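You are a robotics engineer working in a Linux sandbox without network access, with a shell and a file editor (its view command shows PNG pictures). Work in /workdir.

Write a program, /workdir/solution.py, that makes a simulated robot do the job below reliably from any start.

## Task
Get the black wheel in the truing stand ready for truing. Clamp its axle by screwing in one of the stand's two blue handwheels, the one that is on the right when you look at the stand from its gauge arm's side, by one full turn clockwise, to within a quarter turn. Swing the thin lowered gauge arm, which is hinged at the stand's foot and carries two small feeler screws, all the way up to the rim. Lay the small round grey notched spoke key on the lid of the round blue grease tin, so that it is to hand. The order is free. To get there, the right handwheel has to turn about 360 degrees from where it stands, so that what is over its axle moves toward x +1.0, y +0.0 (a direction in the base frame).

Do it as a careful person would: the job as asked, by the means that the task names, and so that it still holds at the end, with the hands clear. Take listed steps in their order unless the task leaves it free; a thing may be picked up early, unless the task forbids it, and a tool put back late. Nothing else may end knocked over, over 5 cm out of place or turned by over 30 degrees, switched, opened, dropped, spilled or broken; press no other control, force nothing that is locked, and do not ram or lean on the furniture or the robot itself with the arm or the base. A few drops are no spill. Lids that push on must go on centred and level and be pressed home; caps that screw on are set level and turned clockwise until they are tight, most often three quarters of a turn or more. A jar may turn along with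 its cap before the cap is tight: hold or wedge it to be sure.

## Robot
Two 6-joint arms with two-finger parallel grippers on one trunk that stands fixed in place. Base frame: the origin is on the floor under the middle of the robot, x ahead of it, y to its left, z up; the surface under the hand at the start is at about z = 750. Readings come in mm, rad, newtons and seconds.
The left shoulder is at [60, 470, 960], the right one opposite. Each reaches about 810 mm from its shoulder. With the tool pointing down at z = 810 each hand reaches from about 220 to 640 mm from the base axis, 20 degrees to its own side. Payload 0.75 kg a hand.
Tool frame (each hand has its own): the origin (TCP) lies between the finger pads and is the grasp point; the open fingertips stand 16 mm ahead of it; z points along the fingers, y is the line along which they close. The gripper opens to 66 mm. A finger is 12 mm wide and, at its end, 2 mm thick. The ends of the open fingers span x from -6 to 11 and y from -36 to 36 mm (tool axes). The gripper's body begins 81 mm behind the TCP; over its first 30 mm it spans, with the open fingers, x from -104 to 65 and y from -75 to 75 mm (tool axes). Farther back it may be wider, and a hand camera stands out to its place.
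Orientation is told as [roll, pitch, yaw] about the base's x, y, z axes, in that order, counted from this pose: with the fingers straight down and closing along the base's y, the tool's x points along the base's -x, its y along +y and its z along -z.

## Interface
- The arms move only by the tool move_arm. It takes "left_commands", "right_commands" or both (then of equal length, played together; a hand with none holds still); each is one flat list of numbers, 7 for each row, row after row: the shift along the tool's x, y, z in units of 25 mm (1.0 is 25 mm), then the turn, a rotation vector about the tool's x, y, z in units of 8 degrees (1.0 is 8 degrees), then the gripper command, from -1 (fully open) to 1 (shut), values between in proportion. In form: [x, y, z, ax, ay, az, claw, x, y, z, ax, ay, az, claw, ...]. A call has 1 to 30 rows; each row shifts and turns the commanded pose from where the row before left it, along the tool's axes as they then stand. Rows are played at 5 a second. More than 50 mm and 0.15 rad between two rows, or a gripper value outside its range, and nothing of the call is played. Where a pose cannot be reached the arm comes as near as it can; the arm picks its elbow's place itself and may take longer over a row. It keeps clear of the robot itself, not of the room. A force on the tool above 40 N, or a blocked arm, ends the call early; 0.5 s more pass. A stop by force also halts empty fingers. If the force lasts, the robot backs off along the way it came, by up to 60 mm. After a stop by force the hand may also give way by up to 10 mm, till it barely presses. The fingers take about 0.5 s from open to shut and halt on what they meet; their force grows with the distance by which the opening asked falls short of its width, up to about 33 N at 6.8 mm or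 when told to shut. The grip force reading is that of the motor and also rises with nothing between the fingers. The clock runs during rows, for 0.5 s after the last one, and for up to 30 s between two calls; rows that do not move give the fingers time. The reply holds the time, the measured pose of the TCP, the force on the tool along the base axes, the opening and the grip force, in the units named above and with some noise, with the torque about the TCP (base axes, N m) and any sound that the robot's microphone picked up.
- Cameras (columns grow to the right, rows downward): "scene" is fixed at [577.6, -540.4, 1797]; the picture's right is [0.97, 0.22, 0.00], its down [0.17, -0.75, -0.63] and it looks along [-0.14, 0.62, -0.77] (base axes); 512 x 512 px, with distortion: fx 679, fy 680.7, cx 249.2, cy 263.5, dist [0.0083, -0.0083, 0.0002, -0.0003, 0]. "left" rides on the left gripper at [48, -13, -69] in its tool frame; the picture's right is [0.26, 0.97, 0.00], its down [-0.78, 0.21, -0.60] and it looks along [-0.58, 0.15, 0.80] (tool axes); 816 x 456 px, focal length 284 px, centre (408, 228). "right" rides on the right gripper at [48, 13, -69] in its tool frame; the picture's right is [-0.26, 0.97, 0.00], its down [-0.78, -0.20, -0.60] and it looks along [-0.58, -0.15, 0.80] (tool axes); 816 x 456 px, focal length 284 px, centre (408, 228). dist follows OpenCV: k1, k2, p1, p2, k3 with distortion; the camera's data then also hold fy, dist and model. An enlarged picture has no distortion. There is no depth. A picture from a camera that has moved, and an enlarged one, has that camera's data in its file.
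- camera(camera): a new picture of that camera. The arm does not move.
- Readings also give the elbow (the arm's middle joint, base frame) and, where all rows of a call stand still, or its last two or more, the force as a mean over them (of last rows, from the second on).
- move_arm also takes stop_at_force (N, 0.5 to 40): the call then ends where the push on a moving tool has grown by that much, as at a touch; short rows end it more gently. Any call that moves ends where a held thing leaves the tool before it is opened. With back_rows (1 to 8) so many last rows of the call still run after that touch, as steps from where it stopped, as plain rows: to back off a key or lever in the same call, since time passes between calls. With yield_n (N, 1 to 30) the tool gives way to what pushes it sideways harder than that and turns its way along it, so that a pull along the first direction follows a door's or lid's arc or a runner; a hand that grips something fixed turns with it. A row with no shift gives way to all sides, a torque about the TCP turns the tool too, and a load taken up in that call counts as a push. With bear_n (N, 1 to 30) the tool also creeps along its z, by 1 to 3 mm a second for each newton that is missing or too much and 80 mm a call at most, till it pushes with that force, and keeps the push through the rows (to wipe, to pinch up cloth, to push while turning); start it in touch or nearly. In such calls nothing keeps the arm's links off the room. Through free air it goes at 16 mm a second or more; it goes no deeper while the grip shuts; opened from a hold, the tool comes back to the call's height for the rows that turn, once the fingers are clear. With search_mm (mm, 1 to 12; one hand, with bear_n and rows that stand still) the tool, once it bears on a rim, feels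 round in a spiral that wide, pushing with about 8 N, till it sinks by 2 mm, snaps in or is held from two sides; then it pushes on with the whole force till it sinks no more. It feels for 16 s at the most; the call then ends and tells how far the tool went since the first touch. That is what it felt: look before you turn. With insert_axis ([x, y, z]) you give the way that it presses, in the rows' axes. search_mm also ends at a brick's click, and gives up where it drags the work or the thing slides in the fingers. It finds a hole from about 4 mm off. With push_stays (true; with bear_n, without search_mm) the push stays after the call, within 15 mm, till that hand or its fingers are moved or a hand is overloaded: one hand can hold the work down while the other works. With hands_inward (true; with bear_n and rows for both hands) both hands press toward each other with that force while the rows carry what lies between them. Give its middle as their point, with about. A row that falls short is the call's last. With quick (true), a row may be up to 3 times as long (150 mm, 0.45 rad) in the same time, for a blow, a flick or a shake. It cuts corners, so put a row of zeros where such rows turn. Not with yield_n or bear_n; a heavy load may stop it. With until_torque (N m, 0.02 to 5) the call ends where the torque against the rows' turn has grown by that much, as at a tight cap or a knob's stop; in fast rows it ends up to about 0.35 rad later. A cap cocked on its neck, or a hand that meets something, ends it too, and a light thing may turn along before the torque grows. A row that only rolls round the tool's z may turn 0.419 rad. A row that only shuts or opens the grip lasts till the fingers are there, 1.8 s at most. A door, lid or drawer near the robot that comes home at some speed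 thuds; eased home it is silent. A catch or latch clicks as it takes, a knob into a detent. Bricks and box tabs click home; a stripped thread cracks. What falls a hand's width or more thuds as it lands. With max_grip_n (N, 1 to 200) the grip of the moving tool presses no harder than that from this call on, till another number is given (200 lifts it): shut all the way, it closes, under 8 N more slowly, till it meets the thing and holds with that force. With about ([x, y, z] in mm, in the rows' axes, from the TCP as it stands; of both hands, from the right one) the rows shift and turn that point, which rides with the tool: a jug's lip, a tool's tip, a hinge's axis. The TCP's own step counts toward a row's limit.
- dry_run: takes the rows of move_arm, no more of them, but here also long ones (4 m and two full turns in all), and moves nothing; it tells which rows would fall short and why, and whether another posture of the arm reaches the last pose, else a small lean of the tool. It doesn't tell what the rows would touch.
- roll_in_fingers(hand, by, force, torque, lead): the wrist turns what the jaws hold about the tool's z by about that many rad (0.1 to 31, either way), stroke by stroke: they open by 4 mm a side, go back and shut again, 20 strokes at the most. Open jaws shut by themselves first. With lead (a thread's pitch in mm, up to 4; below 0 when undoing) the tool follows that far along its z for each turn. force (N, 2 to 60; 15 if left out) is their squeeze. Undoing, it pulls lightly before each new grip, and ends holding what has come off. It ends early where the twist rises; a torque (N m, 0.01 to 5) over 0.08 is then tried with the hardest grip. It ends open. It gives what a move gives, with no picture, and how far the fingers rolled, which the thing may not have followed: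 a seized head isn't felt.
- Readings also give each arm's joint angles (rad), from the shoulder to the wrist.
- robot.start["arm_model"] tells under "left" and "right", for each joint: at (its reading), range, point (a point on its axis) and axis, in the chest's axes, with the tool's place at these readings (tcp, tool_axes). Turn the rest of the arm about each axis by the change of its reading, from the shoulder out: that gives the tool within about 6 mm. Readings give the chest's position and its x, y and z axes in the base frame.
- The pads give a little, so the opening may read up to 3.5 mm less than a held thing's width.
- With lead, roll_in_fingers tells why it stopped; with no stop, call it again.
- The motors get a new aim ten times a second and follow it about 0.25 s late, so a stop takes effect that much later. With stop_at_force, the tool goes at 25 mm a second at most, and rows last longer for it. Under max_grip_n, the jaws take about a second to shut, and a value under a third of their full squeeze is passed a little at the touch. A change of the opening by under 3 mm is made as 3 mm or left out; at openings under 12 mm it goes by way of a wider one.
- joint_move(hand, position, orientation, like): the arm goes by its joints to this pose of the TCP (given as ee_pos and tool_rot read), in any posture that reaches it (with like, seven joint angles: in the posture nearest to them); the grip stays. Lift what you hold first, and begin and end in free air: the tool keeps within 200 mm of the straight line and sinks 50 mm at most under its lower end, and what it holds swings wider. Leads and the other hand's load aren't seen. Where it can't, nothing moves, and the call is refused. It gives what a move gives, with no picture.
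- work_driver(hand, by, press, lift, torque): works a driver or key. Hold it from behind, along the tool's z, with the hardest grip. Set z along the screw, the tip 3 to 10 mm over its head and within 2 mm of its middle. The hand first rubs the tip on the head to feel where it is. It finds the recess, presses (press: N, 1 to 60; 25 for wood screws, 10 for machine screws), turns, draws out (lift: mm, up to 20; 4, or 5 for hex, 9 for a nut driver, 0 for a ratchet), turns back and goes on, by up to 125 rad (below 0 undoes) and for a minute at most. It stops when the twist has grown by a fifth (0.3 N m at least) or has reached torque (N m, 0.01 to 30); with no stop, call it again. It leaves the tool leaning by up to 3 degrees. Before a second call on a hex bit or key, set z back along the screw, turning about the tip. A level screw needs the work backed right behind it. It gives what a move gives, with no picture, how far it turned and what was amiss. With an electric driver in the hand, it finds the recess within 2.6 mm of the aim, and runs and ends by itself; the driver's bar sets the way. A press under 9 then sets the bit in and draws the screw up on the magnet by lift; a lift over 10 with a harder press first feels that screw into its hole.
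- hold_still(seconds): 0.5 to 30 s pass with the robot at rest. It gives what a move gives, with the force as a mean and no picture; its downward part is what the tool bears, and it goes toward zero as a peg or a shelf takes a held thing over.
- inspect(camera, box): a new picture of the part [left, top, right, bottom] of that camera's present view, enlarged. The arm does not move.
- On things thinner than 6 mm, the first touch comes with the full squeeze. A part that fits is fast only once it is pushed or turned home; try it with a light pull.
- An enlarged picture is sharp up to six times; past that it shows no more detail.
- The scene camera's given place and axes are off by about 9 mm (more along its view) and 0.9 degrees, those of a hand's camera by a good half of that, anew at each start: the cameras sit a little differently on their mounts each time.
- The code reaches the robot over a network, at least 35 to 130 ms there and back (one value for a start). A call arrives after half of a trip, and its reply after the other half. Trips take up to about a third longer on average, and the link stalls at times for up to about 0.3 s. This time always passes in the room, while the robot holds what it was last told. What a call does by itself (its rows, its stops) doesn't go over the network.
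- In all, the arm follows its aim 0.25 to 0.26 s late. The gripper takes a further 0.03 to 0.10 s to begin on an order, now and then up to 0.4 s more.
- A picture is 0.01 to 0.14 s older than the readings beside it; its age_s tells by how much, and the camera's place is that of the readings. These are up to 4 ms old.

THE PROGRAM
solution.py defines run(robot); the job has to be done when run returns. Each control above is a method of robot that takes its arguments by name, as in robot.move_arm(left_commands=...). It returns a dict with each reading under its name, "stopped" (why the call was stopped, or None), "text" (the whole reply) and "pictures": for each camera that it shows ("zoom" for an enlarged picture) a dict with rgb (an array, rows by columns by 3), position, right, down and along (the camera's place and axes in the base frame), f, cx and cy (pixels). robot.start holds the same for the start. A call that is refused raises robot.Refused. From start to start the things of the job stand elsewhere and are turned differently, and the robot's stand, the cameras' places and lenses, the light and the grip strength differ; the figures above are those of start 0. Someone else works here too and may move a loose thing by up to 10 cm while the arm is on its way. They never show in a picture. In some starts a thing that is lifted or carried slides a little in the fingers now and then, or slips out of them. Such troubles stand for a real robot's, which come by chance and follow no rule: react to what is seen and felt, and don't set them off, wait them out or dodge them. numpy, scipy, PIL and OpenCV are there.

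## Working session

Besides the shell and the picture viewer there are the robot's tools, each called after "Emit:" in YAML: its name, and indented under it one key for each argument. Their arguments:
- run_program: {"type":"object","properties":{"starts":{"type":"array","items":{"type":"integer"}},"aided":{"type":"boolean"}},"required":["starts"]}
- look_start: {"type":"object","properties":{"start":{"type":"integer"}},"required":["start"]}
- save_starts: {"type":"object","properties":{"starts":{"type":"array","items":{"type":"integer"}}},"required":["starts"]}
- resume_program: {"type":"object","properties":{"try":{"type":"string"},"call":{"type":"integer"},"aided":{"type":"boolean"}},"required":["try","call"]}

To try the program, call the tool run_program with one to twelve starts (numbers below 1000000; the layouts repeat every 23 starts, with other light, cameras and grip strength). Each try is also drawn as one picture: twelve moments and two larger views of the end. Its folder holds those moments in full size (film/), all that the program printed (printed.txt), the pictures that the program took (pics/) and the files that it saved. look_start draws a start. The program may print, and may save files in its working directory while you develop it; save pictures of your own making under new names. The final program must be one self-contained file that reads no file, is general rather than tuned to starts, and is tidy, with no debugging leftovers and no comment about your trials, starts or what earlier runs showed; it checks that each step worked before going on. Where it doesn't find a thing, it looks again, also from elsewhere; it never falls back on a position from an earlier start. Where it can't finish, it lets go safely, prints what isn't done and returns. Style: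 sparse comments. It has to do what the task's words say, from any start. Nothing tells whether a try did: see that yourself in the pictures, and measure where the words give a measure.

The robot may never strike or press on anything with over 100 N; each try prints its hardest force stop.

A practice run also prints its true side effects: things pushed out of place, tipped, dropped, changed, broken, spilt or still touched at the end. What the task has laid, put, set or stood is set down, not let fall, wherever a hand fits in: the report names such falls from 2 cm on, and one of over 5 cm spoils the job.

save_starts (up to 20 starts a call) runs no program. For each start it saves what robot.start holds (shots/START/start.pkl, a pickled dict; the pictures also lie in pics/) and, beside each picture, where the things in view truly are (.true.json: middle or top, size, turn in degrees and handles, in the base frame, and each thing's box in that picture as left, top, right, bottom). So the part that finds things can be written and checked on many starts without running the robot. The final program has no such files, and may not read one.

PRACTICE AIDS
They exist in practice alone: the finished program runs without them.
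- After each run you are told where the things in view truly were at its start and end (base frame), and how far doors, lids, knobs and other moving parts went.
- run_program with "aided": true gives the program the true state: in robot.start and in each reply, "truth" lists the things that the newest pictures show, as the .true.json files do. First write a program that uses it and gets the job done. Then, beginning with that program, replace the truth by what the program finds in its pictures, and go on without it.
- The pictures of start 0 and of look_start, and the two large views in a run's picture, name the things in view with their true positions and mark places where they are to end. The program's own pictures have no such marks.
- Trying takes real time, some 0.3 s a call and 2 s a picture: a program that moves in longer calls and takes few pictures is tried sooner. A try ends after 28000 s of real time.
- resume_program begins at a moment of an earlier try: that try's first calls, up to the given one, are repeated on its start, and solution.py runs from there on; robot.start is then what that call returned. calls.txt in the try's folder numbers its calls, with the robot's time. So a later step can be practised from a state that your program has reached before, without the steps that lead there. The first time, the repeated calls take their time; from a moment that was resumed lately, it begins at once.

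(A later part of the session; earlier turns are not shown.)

```bash
cd /workdir; ls; wc -l src/* solution.py
```

```text
ba.py
ba_cams.pkl
build.py
dev.py
hack1.txt
lint.py
mont.py
o.png
o1.txt
o2.txt
pics
runs
sh.sh
shots
solution.py
src
src_bak1
src_bak2
src_bak3
start0
sum.sh
t1.py
t10.py
t11.py
t12.py
t13.py
t14.py
t15.py
t16.py
t17.py
t18.py
t19.py
t2.py
t20.py
t21.py
t22.py
t23.py
t24.py
t25.py
t26.py
t27.py
t28.py
t29.py
t3.py
t30.py
t31.py
t32.py
t33.py
t34.py
t35.py
t36.py
t4.py
t5.py
t6.py
t6b.py
t7.py
t8.py
t9.py
   272 src/arm.py
   127 src/detect.py
    39 src/devlog.py
    47 src/exp1.py
    24 src/exp2.py
     7 src/head.txt
   244 src/key.py
    98 src/kin.py
    71 src/main.py
    81 src/model.py
   124 src/room.py
   314 src/stand.py
   244 src/vision.py
  1632 solution.py
  3324 total
```

```bash
cd /workdir; cat build.py; cat src/key.py
```

```text
import sys,re
final='final' in sys.argv
mods=['kin','vision','model','detect','room']+([] if final else ['devlog'])+['arm']+[a for a in sys.argv[1:] if a!='final']
out=[]
titles=dict(kin='Kinematics',vision='Fitting shapes to pictures',model='Shapes of the things (mm)',detect='Finding the things',room='Keeping clear',arm='Moving an arm',stand='Handwheel and gauge arm',key='Spoke key',main='The job')
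for m in mods:
    s=open(f'/workdir/src/{m}.py').read()
    s=re.sub(r'^(from \w+ import \*|import cv2|import numpy as np|from scipy.spatial.transform import Rotation)\n','',s,flags=re.M)
    if final: s=re.sub(r'^.*# DEV\n','',s,flags=re.M)
    out.append((f'# --- {titles[m]} ---\n\n' if m in titles else '')+s.strip('\n'))
head=open('/workdir/src/head.txt').read()
open('/workdir/solution.py','w').write(head+'\n\n\n'.join(out)+'\n')
from stand import *

BENCH = np.array([170.0, -560]), np.array([720.0, 560])
KEY_OPENING, KEY_WIDTHS = 52.0, (28.0, 39.0)


def sight_tin(view, near, reach):
    """The foot of the tin if it is seen within about reach of a point, else None."""
    fits = [fit_tin(view, foot) for foot in [near] + tin_candidates(view, near[:2] - reach, near[:2] + reach)]
    foot, support = max(fits, key=lambda fit: fit[1] * (abs(fit[0][2] - TABLE) < 35))
    dev_tin(view, near, fits, foot, support)  # DEV
    in_sight = edge_support(view, tin_shape(foot))[1]
    return foot if min(support, in_sight) > 0.5 and abs(foot[2] - TABLE) < 35 else None


def sight_key(view, near, reach):
    """The foot of the key if it is seen within reach of a point and on its level, else None."""
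    found = key_candidates(view, near[2], near[:2] - reach, near[:2] + reach) if reach else []
    fits = [fit_key(view, foot) for foot in [near] + [foot for foot, _ in found]]
    foot, support = max(fits, key=lambda fit: fit[1] * (abs(fit[0][2] - near[2]) < 30))
    dev_key(view, near, fits, foot, support)  # DEV
    return foot if support > 0.5 and abs(foot[2] - near[2]) < 30 else None


def lid(tin):
    return tin + TIN_HEIGHT * EZ


def downward_viewpoints(arm, target):
    eyes = []
    for dip, azimuth in [(90, 0), *product((75, 60, 45), range(0, 360, 45))]:
        line = target - np.outer(np.linspace(0.15, 1, 12), 230 * heading(np.radians(azimuth), np.radians(dip))[:, 2])
        parts = arm.room.distances(line, arm.hand)
        if min(parts[name].min() for name in ("wheel", "tin") if name in parts) > 15:
            eyes.append((0.5 * (90 - dip), line[-1]))
    around = ring(target, EZ, 90, 8).centre
    return arm.viewpoints(target, eyes, show=np.vstack([around, (around + 2 * target) / 3]))


def key_pose(foot, way, back=0.0):
    """The fingertips on either side of the key, down on what it lies on."""
    R = heading(*way)
    p = foot - R @ [3 + 8 * np.cos(way[1]), 0, 16]
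    p[2] = foot[2] - (finger_corners(0, 1)[1:3] @ R[2]).min()
    return p - back * R[:, 2], R


def key_approaches(arm, foot, dip):
    """The clear ways down to the key's place at this dip: worth, way, and the posture above it."""
    room, found = arm.room, []
    touching = ("table", "tin") if foot[2] > TABLE + 40 else ("table",)
    for azimuth in np.radians(range(0, 360, 15)):
        way = azimuth, dip
        for run in posture_runs(arm.hand, [key_pose(foot, way, back) for back in (0, 30, 70, 115)], 0.7):
            gap = room.clearance(arm.hand, run, KEY_OPENING, touching).min()
            if gap > 2:
                ease = 10 * min(np.abs(run[:, 4]).min(), 0.7) + 15 * min(run[:, 2].min(), 1.0) - norm(run[0, 3:])
                found.append((min(gap, 35) + 8 * min(gap, 11) + ease - 12 * abs(np.cos(dip)), way, run[2]))
    return found


def plan_carry(arms, key, target):
    """The arm, its way down to the key and the posture above it, such that it can also reach the target."""
    plans = []
    for arm, dip in product(arms.values(), np.radians([52, 60, 70, 80, 90, 102, 114, 124])):
        picks = key_approaches(arm, key, dip)
        ends = key_approaches(arm, target, dip) if picks else []
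        for (worth, way, ready), (end_worth, _, end) in product(picks, ends):
            plans.append((worth + 0.5 * end_worth - 10 * norm((end - ready) * JOINT_WEIGHTS), arm, way, ready))
    return max(plans, key=lambda plan: plan[0])[1:] if plans else None


class Key:
    """Finds the spoke key, takes it and lays it on the tin."""

    def __init__(self, robot, arms):
        self.robot, self.arms, self.room = robot, arms, arms["right"].room
        self.foot = self.origin = self.hand = self.way = None
        self.laid, self.searches = False, 0

    @property
    def holder(self):
        arm = self.arms.get(self.hand)
        return arm if arm and arm.opening == 0 and KEY_WIDTHS[0] < arm.width < KEY_WIDTHS[1] else None

    def look_over(self, target, measure):
        """What measure makes out from above the target; each search takes another viewpoint."""
        middle = target if self.room.tin is None else (target + self.room.tin) / 2
        nearest = sorted(self.arms.values(), key=lambda arm: norm(middle - shoulder(arm.hand)))
        for arm in [self.holder] if self.holder else nearest:
            viewpoints = downward_viewpoints(arm, target)
            if viewpoints:
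                make_way(self.arms, arm)
                return arm.observe([viewpoints[self.searches % len(viewpoints)]], measure)
        return None

    def bench_spots(self):
        spots = [self.room.place(np.array([u, v, 0])) for v in (130, -50, 320, -230) for u in (-260, -420)]
        return [np.array([x, y, TABLE]) for x, y, _ in spots if x > BENCH[0][0]]

    def find_tin(self):
        spots = tin_candidates(scene_view(self.robot), *BENCH)
        spots = spots if self.room.tin is None else [self.room.tin] + spots
        self.room.tin = next(iter(spots), None)
        for spot in spots + self.bench_spots():
            tin = self.look_over(lid(spot) + 20 * EZ, lambda arm: sight_tin(arm.look(), spot, 100))
            if tin is not None:
                self.room.tin = tin
                return
        self.searches += 1
        raise Trouble("the grease tin can't be found")

    def sight(self, view, spot):
        """The key on the bench near a spot, or on the lid."""
        tin, spot = sight_tin(view, self.room.tin, 60), np.r_[spot[:2], TABLE]
        if tin is None:
            return sight_key(view, spot, 170)
        self.room.tin, foot = tin, sight_key(view, lid(tin), 50)
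        return sight_key(view, spot, 170) if foot is None else foot

    def find(self):
        if self.room.tin is None:
            self.find_tin()
        make_way(self.arms)
        guesses = [foot for foot, score in key_candidates(scene_view(self.robot), TABLE, *BENCH, 2) if score > 0.1]
        dev_note("scene key", guesses)  # DEV
        for spot in guesses + [lid(self.room.tin)] + self.bench_spots():
            self.foot = self.look_over(spot, lambda arm: self.sight(arm.look(), spot))
            if self.foot is not None:
                return
        self.searches += 1
        raise Trouble("the spoke key can't be found")

    def close_in(self, arm):
        """Brings the open fingers down to just over the key. Gives where it last saw the key, or None."""
        for back in (70, 25, 25, 25, 25):
            arm.line_to(*key_pose(self.origin, self.way, back))
            foot = sight_key(arm.look(), self.origin, 110)
            if foot is None or norm(foot - self.origin) > 30:
                return foot
            moved, self.origin, arm.opening = norm(foot - self.origin), foot, KEY_OPENING
            if back == 25 and moved < 8:
                return foot
        return None

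    def approach(self, target):
        """Goes to the key, following it if it has been moved. Gives the arm."""
        for _ in range(4):
            plan, self.origin, self.foot = plan_carry(self.arms, self.foot, target), self.foot, None
            if plan is None:
                raise Trouble("the spoke key is out of reach")
            arm, self.way, ready = plan
            dev_note("carry plan", arm.hand, np.degrees(self.way), ready)  # DEV
            make_way(self.arms, arm)
            arm.travel(ready)
            foot = self.close_in(arm)
            if foot is None:
                break
            if norm(foot - self.origin) < 8:
                return arm
            arm.withdraw()
            self.foot, arm.opening = foot, OPEN
        raise Trouble("the spoke key is not where it was")

    def pick(self, target):
        arm, self.laid = self.approach(target), False
        arm.line_to(*key_pose(self.origin + 8 * EZ, self.way), within=2, tries=2)
        arm.line(*key_pose(self.origin - 2 * EZ, self.way), step=5)
        arm.check()
        arm.relax()
        self.hand = arm.hand
        arm.grip(0)
        if self.holder is None:
            raise Trouble("the spoke key is not in the fingers")
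        arm.line(*key_pose(self.origin, self.way, 25), step=8)
        self.held().line(*key_pose(self.origin, self.way, 115))
        arm.check()

    def held(self):
        if self.holder is None:
            raise Trouble("the spoke key slipped out of the fingers")
        return self.holder

    def carry_over(self, foot):
        arm = self.held()
        options = key_approaches(arm, foot, self.way[1])
        if not options:
            raise Trouble("the place for the spoke key is out of reach")
        _, self.way, ready = max(options, key=lambda option: option[0] - 20 * norm((option[2] - arm.q) * JOINT_WEIGHTS))
        arm.travel(ready)

    def set_down(self, foot):
        """Lowers the key till the hand is held up, and only then lets go."""
        self.held().line_to(*key_pose(foot + 14 * EZ, self.way))
        for depth in (9, 21):
            arm, (p, R) = self.held(), key_pose(foot - depth * EZ, self.way)
            arm.line(p, R, step=5)
            dev_note("set down", depth, arm.p[2] - p[2])  # DEV
            if arm.p[2] - p[2] > 4.5:
                break
        else:
            arm.line(*key_pose(foot, self.way, 70))
            raise Trouble("there is nothing under the spoke key")
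        arm.relax()
        arm.line(arm.p + 1.5 * EZ)
        arm.grip(KEY_OPENING - 6)
        arm.line(*key_pose(foot + 15 * EZ, self.way), step=8)
        arm.opening = OPEN
        arm.line(*key_pose(foot, self.way, 80))
        return arm

    def put_back(self):
        self.carry_over(self.origin)
        self.set_down(self.origin)

    def carry_to_tin(self):
        for _ in range(4):
            expected = self.room.tin
            self.carry_over(lid(expected))
            tin = sight_tin(self.held().look(), expected, 60)
            if tin is None:
                self.find_tin()
                continue
            self.room.tin = tin
            if norm(tin - expected) < 30:
                return
        raise Trouble("the grease tin is not where it was")

    def is_on_lid(self):
        return self.laid and self.foot is not None and norm(self.foot - lid(self.room.tin)) < 30

    def lay_on_tin(self):
        if self.holder is None:
            if self.foot is None:
                self.find()
            if self.is_on_lid():
                return
            self.pick(lid(self.room.tin))
        self.carry_to_tin()
        arm, self.laid = self.set_down(lid(self.room.tin)), True
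        self.foot = self.sight(arm.look(), self.room.tin)
        dev_note("laid", self.room.tin, self.foot)  # DEV
        if not self.is_on_lid():
            raise Trouble("the spoke key is not on the lid")
```

```bash
cd /workdir; cat src/arm.py; cat src/main.py; cat src/head.txt
```

```text
from room import *
from detect import *

OPEN = 66.0
STIFFNESS = 1000 * np.array([200, 250, 220, 80, 80, 40])
RESTS = np.array([[swing, -0.34, 1.58, 0, 1.9, swing] for swing in (0, -0.6, -1.2)])


class Trouble(Exception):
    pass


class NoWay(Trouble):
    pass


def trail(hand, q, side):
    """How far each joint is off its command, by sag and friction, while it moves to this side."""
    band = np.array([0.003, 0.0035 + 4e-5 * norm((links(hand, q)[2] - shoulder(hand))[:2]), 0.009, 0.002, 0.003, 0.002])
    return np.array([0, band[1] + 0.002, 0.006, 0, 0, 0]) - side * band


def best_agreement(hand, q, p, R):
    """The posture that agrees best with the noisy readings of both joints and tool."""
    p0, R0 = tool_pose(hand, q)
    weight = np.repeat([0.008, 1.0], 3)
    J = weight[:, None] * jacobian(hand, q)
    return q + np.linalg.solve(J.T @ J + np.eye(6), J.T @ (weight * np.r_[p - p0, rotvec(R @ R0.T)]))


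def in_steps(hand, a, b, length, angle):
    """Postures after a, up to b, between which the tool moves and turns by no more than given."""
    p, R = tool_pose(hand, np.linspace(a, b, 9))
    turns = norm(rotvec(R[1:] @ R[:-1].transpose(0, 2, 1)))
    steps = max(8 * norm(np.diff(p, axis=0)).max() / length, 8 * turns.max() / angle, np.abs(b - a).max() / 0.2)
    return list(np.linspace(a, b, int(steps) + 2)[1:])


class Arm:
    """One arm. Poses are given with their true axes; tilt holds how these differ from the read ones."""

    def __init__(self, robot, hand, room):
        self.robot, self.hand, self.room = robot, hand, room
        self.take(robot.start)
        self.home = self.aim = self.q
        self.aim_known = False
        self.opening = OPEN
        self.tilt = np.eye(3)
        self.mount, self.calibrated = np.zeros(6), False
        self.lens = self.tool_view(robot.start["pictures"][hand])

    def take(self, reply):
        def value(name):
            return np.array(reply[f"{self.hand}_{name}"], float)

        self.p, self.width = value("ee_pos"), float(value("width"))
        self.force = value("wrist_force")  # DEV
        self.read_axes = Rotation.from_euler("xyz", value("tool_rot")).as_matrix() @ DOWN
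        self.q = best_agreement(self.hand, np.delete(value("joint angles"), 2), self.p, self.read_axes)
        self.room.arms[self.hand] = self.q
        self.stopped = reply["stopped"] or ("out of reach" if "out of reach" in reply["text"] else None)
        if self.stopped:
            self.aim, self.aim_known = self.q - trail(self.hand, self.q, 0), False
        dev_reply(self, reply)  # DEV

    @property
    def R(self):
        return self.tilt @ self.read_axes

    def commands(self, path):
        """The commands under which the soft joints follow a path."""
        lag, anchor = self.q - self.aim, self.q
        side = np.where(lag > trail(self.hand, self.q, 0), -1, 1)
        extra = lag - trail(self.hand, self.q, side)
        out = []
        for q in path:
            moving = np.abs(q - anchor) > 0.002
            now = np.where(moving, np.sign(q - anchor), side)
            kept = (now == side) * side * np.minimum(side * extra, 0.003) * np.exp(-np.abs(q - anchor) / 0.1)
            side, extra, anchor = now, np.where(moving, kept, extra), np.where(moving, q, anchor)
            out.append(q - trail(self.hand, q, side) - extra)
        self.dev_side = side  # DEV
        return out

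    def rows(self, commands):
        steps = [q for a, b in zip([self.aim] + commands, commands) for q in in_steps(self.hand, a, b, 46, 0.14)]
        for first in range(0, len(steps), 30):
            p, R = tool_pose(self.hand, [self.aim] + steps[first:first + 30])
            shifts = np.einsum("nji,nj->ni", R[:-1], np.diff(p, axis=0)) / 25
            turns = rotvec(R[:-1].transpose(0, 2, 1) @ R[1:]) / np.radians(8)
            rows = np.column_stack([shifts, turns, np.full(len(shifts), 1 - 2 * self.opening / OPEN)])
            self.aim = steps[first:first + 30][-1]
            self.take(self.robot.move_arm(**{f"{self.hand}_commands": rows.ravel().round(6).tolist()}))
            if self.stopped:
                return

    def joint_move(self, q, halvings=3):
        p, R = tool_pose(self.hand, q)
        try:
            reply = self.robot.joint_move(hand=self.hand, position=p.tolist(), like=np.insert(q, 2, 0).tolist(),
                                          orientation=Rotation.from_matrix(R @ DOWN).as_euler("xyz").tolist())
        except self.robot.Refused:
            dev_note("refused", self.q, q)  # DEV
            if not halvings:
                raise
            self.joint_move((self.aim + q) / 2, halvings - 1)
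            return self.joint_move(q, halvings - 1)
        self.aim, self.aim_known = q, True
        self.take(reply)

    def check(self):
        if self.stopped:
            raise Trouble(f"the {self.hand} arm was stopped: {self.stopped}")

    def travel(self, goal):
        """Goes a clear way to a posture: by rows, but by its joints where the wrist is nearly straight."""
        route = self.room.route(self.hand, self.q, goal, self.width)
        if route is None:
            raise NoWay(f"no clear way for the {self.hand} arm")
        if np.abs(goal - self.q).max() > 1.2:
            self.tilt = np.eye(3)
        dev_note("route", len(route), self.room.clearance(self.hand, [self.q] + route, self.width))  # DEV
        path = self.commands([q for a, b in zip([self.q] + route, route) for q in in_steps(self.hand, a, b, 30, 0.12)])
        bend = np.abs([q[4] for q in [self.q] + path])
        by_joints = np.minimum(bend[1:], bend[:-1]) < 0.22
        by_joints[0] |= not self.aim_known
        for straight, part in groupby(zip(by_joints, path), key=lambda item: item[0]):
            part = [q for _, q in part]
            if straight:
                for q in part[::-5][::-1]:
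                    self.joint_move(q)
                    self.check()
            else:
                self.rows(part)
                self.check()
        dev_note("  arrived", (self.q - goal) * 1000, self.p - tool_pose(self.hand, goal)[0])  # DEV

    def rest(self):
        """Goes to a clear place of rest, unless it is at one."""
        places = np.vstack([self.home, RESTS])
        if np.abs(places - self.q).max(1).min() > 0.1:
            self.travel(places[np.minimum(self.room.clearance(self.hand, places), 75).argmax()])

    def reaches(self, p, R):
        return bool(postures(self.hand, p, self.tilt.T @ R, 0.2))

    def posture(self, p, R, like):
        options = postures(self.hand, p, self.tilt.T @ R)
        if not options:
            raise Trouble(f"a pose is out of the {self.hand} arm's reach")
        return min(options, key=lambda q: norm(q - like))

    def trace(self, poses, pushes=None):
        """Goes through poses that lie close together, a row each, pushing with the given forces."""
        path = [self.q]
        for pose in poses:
            path.append(self.posture(*pose, path[-1]))
            if np.abs(path[-1] - path[-2]).max() > 1.0:
                raise Trouble(f"the {self.hand} wrist cannot follow")
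        commands = self.commands(path[1:])
        if pushes is not None:
            commands = [q + push @ jacobian(self.hand, q)[:3] / STIFFNESS for q, push in zip(commands, pushes)]
        self.rows(commands)
        dev_note("      off", self.p - poses[-1][0], np.degrees(rotvec(self.R @ poses[-1][1].T)))  # DEV

    def relax(self):
        self.rows([self.q - trail(self.hand, self.q, 0)])

    def line(self, p, R=None, step=18.0):
        twist = np.zeros(3) if R is None else rotvec(R @ self.R.T)
        n = int(max(norm(p - self.p) / step, norm(twist) / 0.09)) + 1
        self.trace([(self.p + (p - self.p) * s, rot(twist * s) @ self.R) for s in np.arange(1, n + 1) / n])

    def line_to(self, p, R=None, within=3.0, step=18.0, tries=3):
        """A straight move, repeated till the readings agree with it."""
        R = self.R if R is None else R
        for _ in range(tries):
            if norm(p - self.p) < within and norm(rotvec(R @ self.R.T)) < 0.03:
                break
            self.line(p, R, step)
            self.check()

    def make_up(self, p, way, most):
        """Adds to the command what the tool still lacks of p along a way, as under a light load."""
        for _ in range(4):
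            lack = min((p - self.p) @ way, most)
            if lack < 1.0 or self.stopped:
                return
            most -= lack
            self.rows([self.aim + self.posture(self.p + lack * way, self.R, self.q) - self.q])

    def grip(self, opening):
        self.opening = opening
        self.rows([self.aim] * 2)
        return self.width

    def withdraw(self):
        """Backs the hand out of a tight place, along its fingers."""
        if self.room.clearance(self.hand, self.q, self.width)[0] < 30:
            self.line(self.p - 60 * self.R[:, 2])

    def tool_view(self, picture):
        """The hand's picture with its camera in tool axes, corrected for its mount."""
        view = View(picture)
        view.p, view.R = self.read_axes.T @ (view.p - self.p), self.read_axes.T @ view.R
        if not self.calibrated and self.width > 60:
            fingers = Rigid(finger_shape(self.width), view.p)
            x, support = search_rigid(view, fingers, [6, 6, 8, 0.005, 0.005, 0.005], count=8000, keep=3, spread=5)
            dev_note("mount", x[:3], support)  # DEV
            self.mount, self.calibrated = x, support > 0.8
        view.p, view.R = view.p - self.mount[:3], rot(self.mount[3:]).T @ view.R
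        covered = np.zeros((view.h, view.w), np.uint8)
        for side in (1, -1):
            a, t1, t2, b = view.project(finger_corners(self.width, side))
            a, b = t1 + 3000 * unit(a - t1), t2 + 3000 * unit(b - t2)
            cv2.fillPoly(covered, [np.array([a, t1, t2, b, a + b - t1]).astype(np.int32)], 1)
        size = 2 * int(view.f[0] / 70) + 1
        view.free = cv2.dilate(covered, np.ones((size, size))) == 0
        return view

    def look(self):
        view = self.tool_view(self.robot.camera(camera=self.hand)["pictures"][self.hand])
        view.p, view.R = self.p + self.R @ view.p, self.R @ view.R
        return view

    def accept(self, view, x):
        """Takes a fit about the TCP as a correction of the hand's axes; gives the thing's shift."""
        back = rot(x[3:6]).T
        self.tilt = back @ self.tilt
        view.p, view.R = self.p + back @ (view.p - self.p), back @ view.R
        return x[:3]

    def viewpoints(self, target, eyes, like=None, show=None):
        """Clear postures that aim the camera at a target from one of the (cost, place) eyes, the best first.

        The points to show are kept in sight, and from behind the fingers, as far as can be."""
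        like, lens = self.q if like is None else like, self.lens
        options = []
        for (cost, eye), nod in product(eyes, [0.0] if show is None else [0.0, -0.35]):
            for R in axes(target - eye, np.cross(target - eye, [0.1, 1, 0.2])) @ turn(EZ, np.arange(24) * np.pi / 12):
                R = R @ turn(EX, nod) @ lens.R.T
                p = eye - R @ lens.p
                shown = 0 if show is None else lens.sees(lens.project((show - p) @ R)).mean()
                options += [(cost - 120 * shown, q) for q in postures(self.hand, p, R, 0.5) if abs(q[4]) > 0.35]
        if not options:
            return []
        cost, q = (np.array(a) for a in zip(*options))
        gap = self.room.clearance(self.hand, q)
        score = np.minimum(gap, 70) - cost - 30 * norm((q - like) * JOINT_WEIGHTS)
        chosen = []
        for i in np.argsort(-score):
            if len(chosen) < 3 and gap[i] > 42 and all(norm((q[i] - c) * JOINT_WEIGHTS) > 0.25 for c in chosen):
                chosen.append(q[i])
        return chosen

    def observe(self, viewpoints, measure):
        """What measure first makes out from one of the viewpoints, or None."""
        for q in viewpoints:
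            try:
                self.travel(q)
            except NoWay:
                continue
            found = measure(self)
            if found is not None:
                return found
        return None


def make_way(arms, working=None):
    for arm in arms.values():
        if arm is not working:
            arm.rest()
from key import *


class Job:
    def __init__(self, robot):
        self.robot, self.room = robot, Room()
        self.arms = {hand: Arm(robot, hand, self.room) for hand in SIDE}
        self.handwheel, self.key = Handwheel(self.arms), Key(robot, self.arms)

    def attempt(self, step, tries=1, between=None):
        """Tries a step till it works; gives None, or the last trouble."""
        trouble = None
        for _ in range(tries):
            try:
                if trouble and between:
                    between()
                return step()
            except (Trouble, self.robot.Refused) as error:
                trouble = str(error)
                dev_note("TROUBLE", trouble)  # DEV
                print("trouble:", trouble)  # DEV
        return trouble

    def survey(self):
        survey(self.robot, self.arms)

    def back_off(self):
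        """Frees both hands from the work; the key stays in the hand that holds it."""
        for arm in self.arms.values():
            if arm is not self.key.holder and arm.opening == 0 and arm.width > 4:
                arm.grip(min(arm.width + 24, OPEN))
            self.attempt(arm.withdraw)
            if arm is not self.key.holder:
                arm.opening = OPEN

    def rest(self):
        self.back_off()
        make_way(self.arms)

    def start_afresh(self):
        self.rest()
        self.survey()

    def raise_gauge(self):
        raise_gauge(self.arms)

    def do(self):
        """Does the job and gives the troubles of the parts that are not done."""
        trouble = self.attempt(self.survey, 3)
        if trouble:
            return {"the whole job": trouble}
        undone = {"clamping the axle": self.attempt(self.handwheel.screw_in, 4, self.start_afresh)}
        self.attempt(self.back_off)
        self.attempt(self.key.find_tin, 2, self.rest)
        self.attempt(self.raise_gauge, 3, self.start_afresh)
        self.attempt(self.back_off)
        undone["laying the spoke key on the tin"] = self.attempt(self.key.lay_on_tin, 7, self.back_off)
        if self.key.holder:
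            self.attempt(self.key.put_back, 2, self.back_off)
        self.attempt(self.back_off)
        undone["raising the gauge arm"] = self.attempt(self.raise_gauge, 2, self.start_afresh)
        undone["taking the hands clear"] = self.attempt(self.rest, 3)
        return {part: trouble for part, trouble in undone.items() if trouble}


def run(robot):
    undone = Job(robot).do()
    for part, trouble in undone.items():
        print(f"Not done: {part} ({trouble}).")
    if not undone:
        print("Done: the axle is clamped, the gauge arm is up and the spoke key lies on the tin.")
"""Readies the wheel in the truing stand: gauge arm up, axle clamped, spoke key on the grease tin."""
from itertools import groupby, product, takewhile

import cv2
import numpy as np
from scipy.spatial.transform import Rotation
```

```bash
cd /workdir; cat src/stand.py
```

```text
from arm import *

PINCH_POINT, PINCH_OPENING = np.array([2.0, 0, 2]), 42.0
LOBE_ANGLE = 2 * np.pi / LOBES
SHUT_EDGES = np.array([[[8.2, 2, 16], [8.2, -2, 16], [-2.1, 2, 16], [-2.1, -2, 16]],
                       [[17, 25, -34], [17, -25, -34], [-19.6, 25, -34], [-19.6, -25, -34]]])


class StandModel(Rigid):
    """The stand where it is thought to be; x[6] lifts its gauge arm further."""

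    def __init__(self, room, lift, pivot):
        self.axes, self.middle, self.lift = room.axes, room.middle, lift
        super().__init__(stand_shape(lift).placed(room.axes, room.middle), pivot)

    def __call__(self, x, part=stand_shape):
        return part(self.lift + x[6]).placed(self.axes, self.middle).placed(*self.motion(x))

    def flex(self, points):
        local = (points - self.middle) @ self.axes
        on_gauge = np.abs(np.abs(local[:, 1:2]) - 60) < 42
        return ((on_gauge * np.cross(EY, local - HINGE)) @ self.axes.T)[None]


def scene_view(robot):
    return View(robot.camera(camera="scene")["pictures"]["scene"])


def glance(arm):
    """A picture for which the wrist turns toward the middle of the bench, and back."""
    back, R = arm.aim, heading(np.arctan2(-arm.p[1], 300), 1.1)
    arm.rows([arm.posture(arm.p + HAND * (R - arm.R)[:, 2], R, arm.q)])
    view = arm.look()
    arm.rows([back])
    return view


def survey(robot, arms):
    """Finds the stand with the scene camera or, failing that, with those of the hands."""
    room = arms["right"].room
    for arm in (None, *arms.values()):
        middle, yaw, support = find_stand(glance(arm) if arm else scene_view(robot), room.lift)
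        dev_note("survey", middle, np.degrees(yaw), support)  # DEV
        if support > (0.6 if arm else 0.45):
            return room.set_stand(middle, yaw)
    raise Trouble("the truing stand can't be found")


def locate_stand(arm, lifts=None, unsure=0.015):
    """Looks at the stand and corrects its place and the hand's axes. Gives the view, or None.

    With lifts to start from, the gauge arm has to be made out too, and its lift is noted."""
    room, view, fits = arm.room, arm.look(), []
    for lift, (shift, angle) in product(lifts or [room.lift], ((5, 0.025), (13, 0.05))):
        body = StandModel(room, lift, arm.p)
        x, support = search_rigid(view, body, [shift] * 3 + [angle] * 3 + [unsure])
        own, seen = edge_support(view, body(x, gauge_shape))
        fits.append((min(support, own * (seen > 0.3)) if lifts else support, x, body))
        if max(fit[0] for fit in fits) > (0.65 if len(fits) == 1 else 0.5):
            break
    support, x, body = max(fits, key=lambda fit: fit[0])
    dev_view("stand", view, body(x), middle=room.middle, yaw=room.yaw, lift=room.lift, tcp=arm.p, tilt=arm.tilt, R=arm.R, x=x, truth=dict(_T))  # DEV
    dev_note("stand fit", x[:3], np.degrees(x[3:6]), support, edge_support(view, body(x))[1], len(fits), "gauge", 30.2 - np.degrees(body.lift + x[6]), *edge_support(view, body(x, gauge_shape)))  # DEV
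    if support < 0.4:
        return None
    room.middle = room.middle + arm.accept(view, x)
    if lifts:
        room.lift = body.lift + x[6]
    dev_note("  middle", room.middle, "tilt", np.degrees(rotvec(arm.tilt)))  # DEV
    return view


def pinch_pose(room, grasp, turned=0.0, back=0.0):
    """The fingers astride the handwheel's rim; angles run from the gauge arm's side up over the top."""
    first, skew, flip = grasp
    spin = turn(EY, first + turned)
    R = room.axes @ spin @ turn(EZ, skew) @ axes(EX, flip * EY)
    return room.place(RIGHT_WHEEL - WHEEL_RADIUS * spin[:, 0]) - R @ (PINCH_POINT + back * EZ), R


def plan_stroke(room):
    """The grasp for the longest clear stroke, that stroke's angle, and the posture in front of the grasp."""
    for angle in np.radians([62, 53, 46, 38, 30]):
        stations = [(0, 65), (0, 30)] + [(s * angle, 0) for s in np.linspace(0, 1, 6)] + [(angle, 25), (angle, 50)]
        plans = []
        for grasp in product(np.radians(np.arange(-45, 91, 5)), np.radians([0, 6]), (1, -1)):
            for run in posture_runs("right", [pinch_pose(room, grasp, *station) for station in stations]):
                gap = room.clearance("right", run, PINCH_OPENING, touching=("handwheel", "posts")).min()
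                ease = 15 * min(np.abs(run[:, 4]).min(), 0.7) + 25 * min(run[:, 2].min(), 1.0)
                if gap > 30:
                    plans.append((min(gap, 42) + ease - 100 * grasp[1] - 2 * norm(run[0, 3:]), grasp, angle, run[0]))
        if plans:
            return max(plans, key=lambda plan: plan[0])[1:]
    raise Trouble("the handwheel is out of reach")


def handwheel_viewpoints(arm, like):
    hub = arm.room.place(RIGHT_WHEEL)
    eyes = [(-0.6 * skew, hub - 200 * arm.room.axes @ turn(EY, np.radians(angle)) @ turn(EZ, np.radians(skew)) @ EX)
            for angle in range(-80, 121, 20) for skew in (42, 52, 62)]
    return arm.viewpoints(hub, eyes, like)


def handwheel_phase(arm):
    """The angle of the handwheel's lobes, or None where they can't be made out."""
    room, view, fits = arm.room, locate_stand(arm), []
    if view is None:
        return None
    for phase in np.arange(12) * LOBE_ANGLE / 12:
        body = Rigid(handwheel_shape(phase).placed(room.axes, room.middle), room.place(RIGHT_WHEEL))
        x, support = fit_edges(view, body, np.zeros(6), [3, 3, 3, 0.04, 0.04, 0.04], (4, 3, 2, 1.5, 1, 1))
        fits.append((support, phase - x[3:] @ room.axes[:, 1]))
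        if support == max(fits)[0]: dev_shape = body(x)  # DEV
    support, phase = max(fits)
    dev_view("phase", view, dev_shape)  # DEV
    dev_note("phase", np.degrees(phase), np.array([100 * f[0] for f in fits]).round())  # DEV
    return phase if support > max(0.4, 1.3 * min(fits)[0]) else None


class Handwheel:
    """Keeps count of the turn: the arm's readings give it roughly, the lobes exactly."""

    def __init__(self, arms):
        self.arms, self.arm, self.room = arms, arms["right"], arms["right"].room
        self.turned, self.stroked, self.unseen, self.phase = 0.0, 0.0, 0.0, None
        self.push, self.stray = 2.5, np.zeros(3)

    @property
    def gain(self):
        """How far the handwheel has been turning for each radian of the strokes."""
        return np.clip((self.turned + 0.5) / (self.stroked + 0.5), 0.5, 1.3)

    def measure(self, like):
        phase = self.arm.observe(handwheel_viewpoints(self.arm, like), handwheel_phase)
        if phase is None:
            raise Trouble("the handwheel can't be made out")
        if self.phase is not None:
            expected = self.gain * self.unseen
            error = (self.phase - phase - expected + LOBE_ANGLE / 2) % LOBE_ANGLE - LOBE_ANGLE / 2
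            self.turned += expected + error
            self.stroked += self.unseen
            dev_note("turned", np.degrees(self.turned), "true", _T.get("right handwheel", -360) + 360, "moved", np.degrees(self.unseen), "error", np.degrees(error))  # DEV
        self.phase, self.unseen = phase, 0.0

    def roll(self, grasp, angle):
        """Takes the pinched rim round by about the angle, and learns from where the hand ends how to follow it."""
        arm, room = self.arm, self.room
        first, off = arm.R, arm.p - pinch_pose(room, grasp)[0]

        def pose(turned):
            p, R = pinch_pose(room, grasp, turned)
            return p + off + turned * self.stray, R

        def onward(turned):
            return room.axes @ turn(EY, grasp[0] + turned) @ EZ

        turns = np.linspace(0, angle, int(angle / 0.1) + 2)[1:]
        turns = np.array(list(takewhile(lambda turned: arm.reaches(*pose(turned)), turns)))
        if not len(turns):
            raise Trouble("the handwheel is out of reach")
        arm.trace([pose(turned) for turned in turns], self.push * onward(turns))
        rolled = rotvec(arm.R @ first.T) @ room.axes[:, 1]
        miss = arm.p - pose(rolled)[0]
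        ahead = miss @ onward(rolled)
        self.unseen += rolled + 0.8 * ahead / WHEEL_RADIUS
        self.stray = np.clip(self.stray + 0.8 * (miss - ahead * onward(rolled)) / max(rolled, 0.6), -25, 25)
        self.push = np.clip(self.push - 0.17 * ahead, 0, 6)
        dev_note("stray", self.stray @ room.axes, "push", self.push, "rolled", np.degrees(rolled), "ahead", ahead)  # DEV
        arm.relax()

    def stroke(self, grasp, angle):
        arm = self.arm
        arm.opening = PINCH_OPENING
        arm.line_to(*pinch_pose(self.room, grasp, 0, 25))
        arm.line_to(*pinch_pose(self.room, grasp), within=3.5, tries=2)
        if 7 < arm.grip(0) < 18:
            self.roll(grasp, angle)
        arm.grip(PINCH_OPENING)
        arm.line(arm.p - 50 * arm.R[:, 2])
        arm.opening = OPEN

    def screw_in(self):
        arm, room = self.arm, self.room
        make_way(self.arms, arm)
        self.measure(plan_stroke(room)[2])
        grasp, angle, ready = plan_stroke(room)
        dev_note("stroke plan", np.degrees(grasp[:2]), grasp[2], np.degrees(angle), ready)  # DEV
        for _ in range(14):
            left = 2 * np.pi - self.turned
            if left < np.radians(15):
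                return
            # The lobes look alike, so the strokes stay short till the gain is known.
            wanted = min(angle, left / self.gain, 0.4 + 0.9 * max(self.turned, 0))
            arm.travel(arm.posture(*pinch_pose(room, grasp, 0, 65), ready))
            if locate_stand(arm) is None:
                raise Trouble("the handwheel is not where it was")
            self.stroke(grasp, wanted)
            self.measure(ready)
        raise Trouble(f"the handwheel turned by only {np.degrees(self.turned):.0f} degrees")


def push_axes(room, way, lift):
    """The hand's axes in the stand's. A way is a hand with its azimuth, dip and roll at either end of the swing."""
    hand, low, high = way
    azimuth, dip, roll = low + (high - low) * lift / SWING
    return room.axes.T @ heading(room.yaw + SIDE[hand] * azimuth, dip) @ turn(EZ, SIDE[hand] * roll)


def rod_line(rod, lift):
    """The point where a rod of the gauge arm is pushed, and the way up across it."""
    a, b = swung(RODS[rod][1:3], lift)
    return a + 0.88 * (b - a), unit(np.cross(EY, b - a))


def finger_height(R, up, beyond):
    """How far the shut fingers rise over their axis in a rod's plane, their tips so far beyond it."""
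    tip, root = (SHUT_EDGES + (beyond / abs(R[1, 2]) - 16) * EZ) @ R.T
    cut = tip + (root - tip) * (tip[:, 1] / (tip[:, 1] - root[:, 1]))[:, None]
    return (cut @ up).max()


def push_pose(room, way, lift, under=0.0, back=0.0):
    """The shut fingers across one of the gauge arm's rods, so far beneath it."""
    R, (point, up) = push_axes(room, way, lift), rod_line(way[0], lift)
    point = point - up * (under + 2.2 + finger_height(R, up, 17))
    return room.place(point + R[:, 2] * (17 / abs(R[1, 2]) - 16 - back)), room.axes @ R


def rate_push(room, way, stations):
    """The worth, the way and the first posture for each clear run through these stations."""
    hand, lift, rated = way[0], room.lift, []
    rise = np.mean([finger_height(push_axes(room, way, at), rod_line(hand, at)[1], 25) for at, _, _ in stations])
    for run in posture_runs(hand, [push_pose(room, way, *station) for station in stations], 0.8):
        gaps = []
        for (room.lift, _, _), q in zip(stations, run):
            gaps.append(room.clearance(hand, q, 0.0, touching=("rods", "feelers", "wheel"))[0])
        room.lift = lift
        if min(gaps) > 0:
            ease = 15 * min(np.abs(run[:, 4]).min(), 0.7) + 25 * min(run[:, 2].min(), 1.0) - norm(run[0, 3:])
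            ease -= 30 * max(run[:, 2].max() - 2.6, 0) + 6 * norm(way[2] - way[1])
            rated.append((min(*gaps, 32) + 8 * min(*gaps, 11) + ease - rise, way, run[0]))
    return rated


def plan_push(room, hands):
    """The way to push the gauge arm up, and the posture in front of it."""
    ends = [(0, 18, 75), (0, 18, 35), (0, 18, 0)], [(SWING, -5, 0), (SWING, 20, 35), (SWING, 20, 70)]
    grid = np.radians(list(product(range(60, 121, 10), (8, 16, 24, 32), (15, 30, 45))))
    plans = []
    for hand in hands:
        rated = [sorted((plan for a in grid for plan in rate_push(room, (hand, a, a), end)), key=lambda plan: -plan[0])
                 for end in ends]
        for low, high in product(rated[0][:8], rated[1][:8]):
            plans += rate_push(room, (hand, low[1][1], high[1][2]), ends[0] + [(SWING / 2, 0, 0)] + ends[1])
    if not plans:
        raise Trouble("the gauge arm is out of reach")
    return max(plans, key=lambda plan: plan[0])[1:]


def measure_gauge(arm, like):
    room, target = arm.room, np.array([-165.0, 0, -150])
    eyes = [(0.5 * abs(abs(azimuth) - 70) + 0.3 * dip,
             room.place(target - 300 * heading(np.radians(azimuth), np.radians(dip))[:, 2]))
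            for azimuth in (-85, -70, -55, -40, 40, 55, 70, 85) for dip in (5, 20, 35, 50)]
    show = room.place((rim_shape() + gauge_shape(room.lift)).centre[::3])
    lifts = [room.lift, *np.radians([0, 30, 10, 20])]
    viewpoints = arm.viewpoints(room.place(target), eyes, like, show)
    if arm.observe(viewpoints, lambda arm: locate_stand(arm, lifts, 0.04)) is None:
        raise Trouble("the gauge arm can't be made out")


def push_gauge(arm, way, ready, goal, touch):
    """Pushes the gauge arm up to a lift and gives where the TCP then was; touch is where it last was so."""
    room, start = arm.room, min(arm.room.lift, goal)
    off = np.zeros(3) if touch is None else touch - push_pose(room, way, room.lift)[0]

    def pose(*station):
        p, R = push_pose(room, way, *station)
        return p + off, R

    arm.travel(arm.posture(*pose(start, 18, 78), ready))
    if touch is None and locate_stand(arm) is None:
        raise Trouble("the gauge arm is not where it was")
    arm.grip(0)
    arm.line_to(*pose(start, 18, 40), within=4)
    arm.line_to(*pose(start, 18), within=4)
    lifts = np.linspace(start, goal, int((goal - start) / 0.05) + 2)
    arm.trace([pose(start, 12), pose(start, 6)] + [pose(lift) for lift in lifts])
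    arm.make_up(pose(goal)[0], unit(pose(goal)[0] - pose(goal - 0.02)[0]), most=16)
    touch, room.lift = arm.p, goal
    arm.line(*pose(goal, 16), step=6)
    arm.line(*pose(goal, 18, 70))
    arm.check()
    arm.opening = OPEN
    return touch


def raise_gauge(arms):
    """Brings the feelers up to the rim in steps, as the gauge arm can swing past it."""
    room, touch = arms["right"].room, None
    way, ready = plan_push(room, arms)
    dev_note("push plan", way[0], np.degrees(way[1]), np.degrees(way[2]), ready)  # DEV
    arm = arms[way[0]]
    make_way(arms, arm)
    for _ in range(7):
        expected = room.lift
        measure_gauge(arm, ready)
        if room.lift > SWING + np.radians(0.2):
            return
        if touch is None or abs(room.lift - expected) > 0.12:
            touch, (way, ready) = None, plan_push(room, [arm.hand])
            dev_note("push replan", way[0], np.degrees(way[1]), np.degrees(way[2]), ready)  # DEV
        touch = push_gauge(arm, way, ready, SWING + np.radians(-5.5 if touch is None else 1.3), touch)
    raise Trouble("the gauge arm is not all the way up")
```

```bash
cd /workdir; for d in runs/030_* runs/031_* runs/028_*; do echo -n "$d: "; grep -h "set down" $d/dev.txt 2>/dev/null | tr '\n' ' '; echo; done
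```

```text
runs/030_start47: set down 9 4.66 
runs/030_start48: set down 9 12.58 
runs/030_start49: set down 9 15.11 
runs/030_start50: set down 9 7.1 
runs/030_start52: set down 9 8.43 
runs/030_start53: set down 9 13.97 
runs/030_start54: set down 9 7.23 
runs/030_start55: set down 9 8.05 
runs/030_start56: set down 9 8.48 
runs/030_start57: set down 9 7.47 
runs/030_start58: set down 9 5.2 
runs/030_start59: set down 9 7.22 
runs/031_start53: set down 9 14.03 
runs/031_start70: set down 9 6.29 
runs/031_start74: set down 9 9.31 
runs/031_start75: set down 9 11.51 
runs/031_start76: set down 9 6.48 
runs/031_start79: set down 9 11.35 
runs/031_start84: set down 9 7.49 
runs/031_start99: set down 9 7.81 
runs/028_start42: set down 9 7.23 
runs/028_start43: set down 9 6.93 
runs/028_start46: set down 9 6.04 
runs/028_start51: set down 9 8.9 
runs/028_start61: set down 9 4.99 
runs/028_start64: set down 9 7.84 
```

```bash
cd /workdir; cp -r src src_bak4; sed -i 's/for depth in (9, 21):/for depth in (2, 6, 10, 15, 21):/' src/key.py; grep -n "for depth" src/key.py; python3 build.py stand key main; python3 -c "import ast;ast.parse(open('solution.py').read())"
```

```text
195:        for depth in (2, 6, 10, 15, 21):
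```

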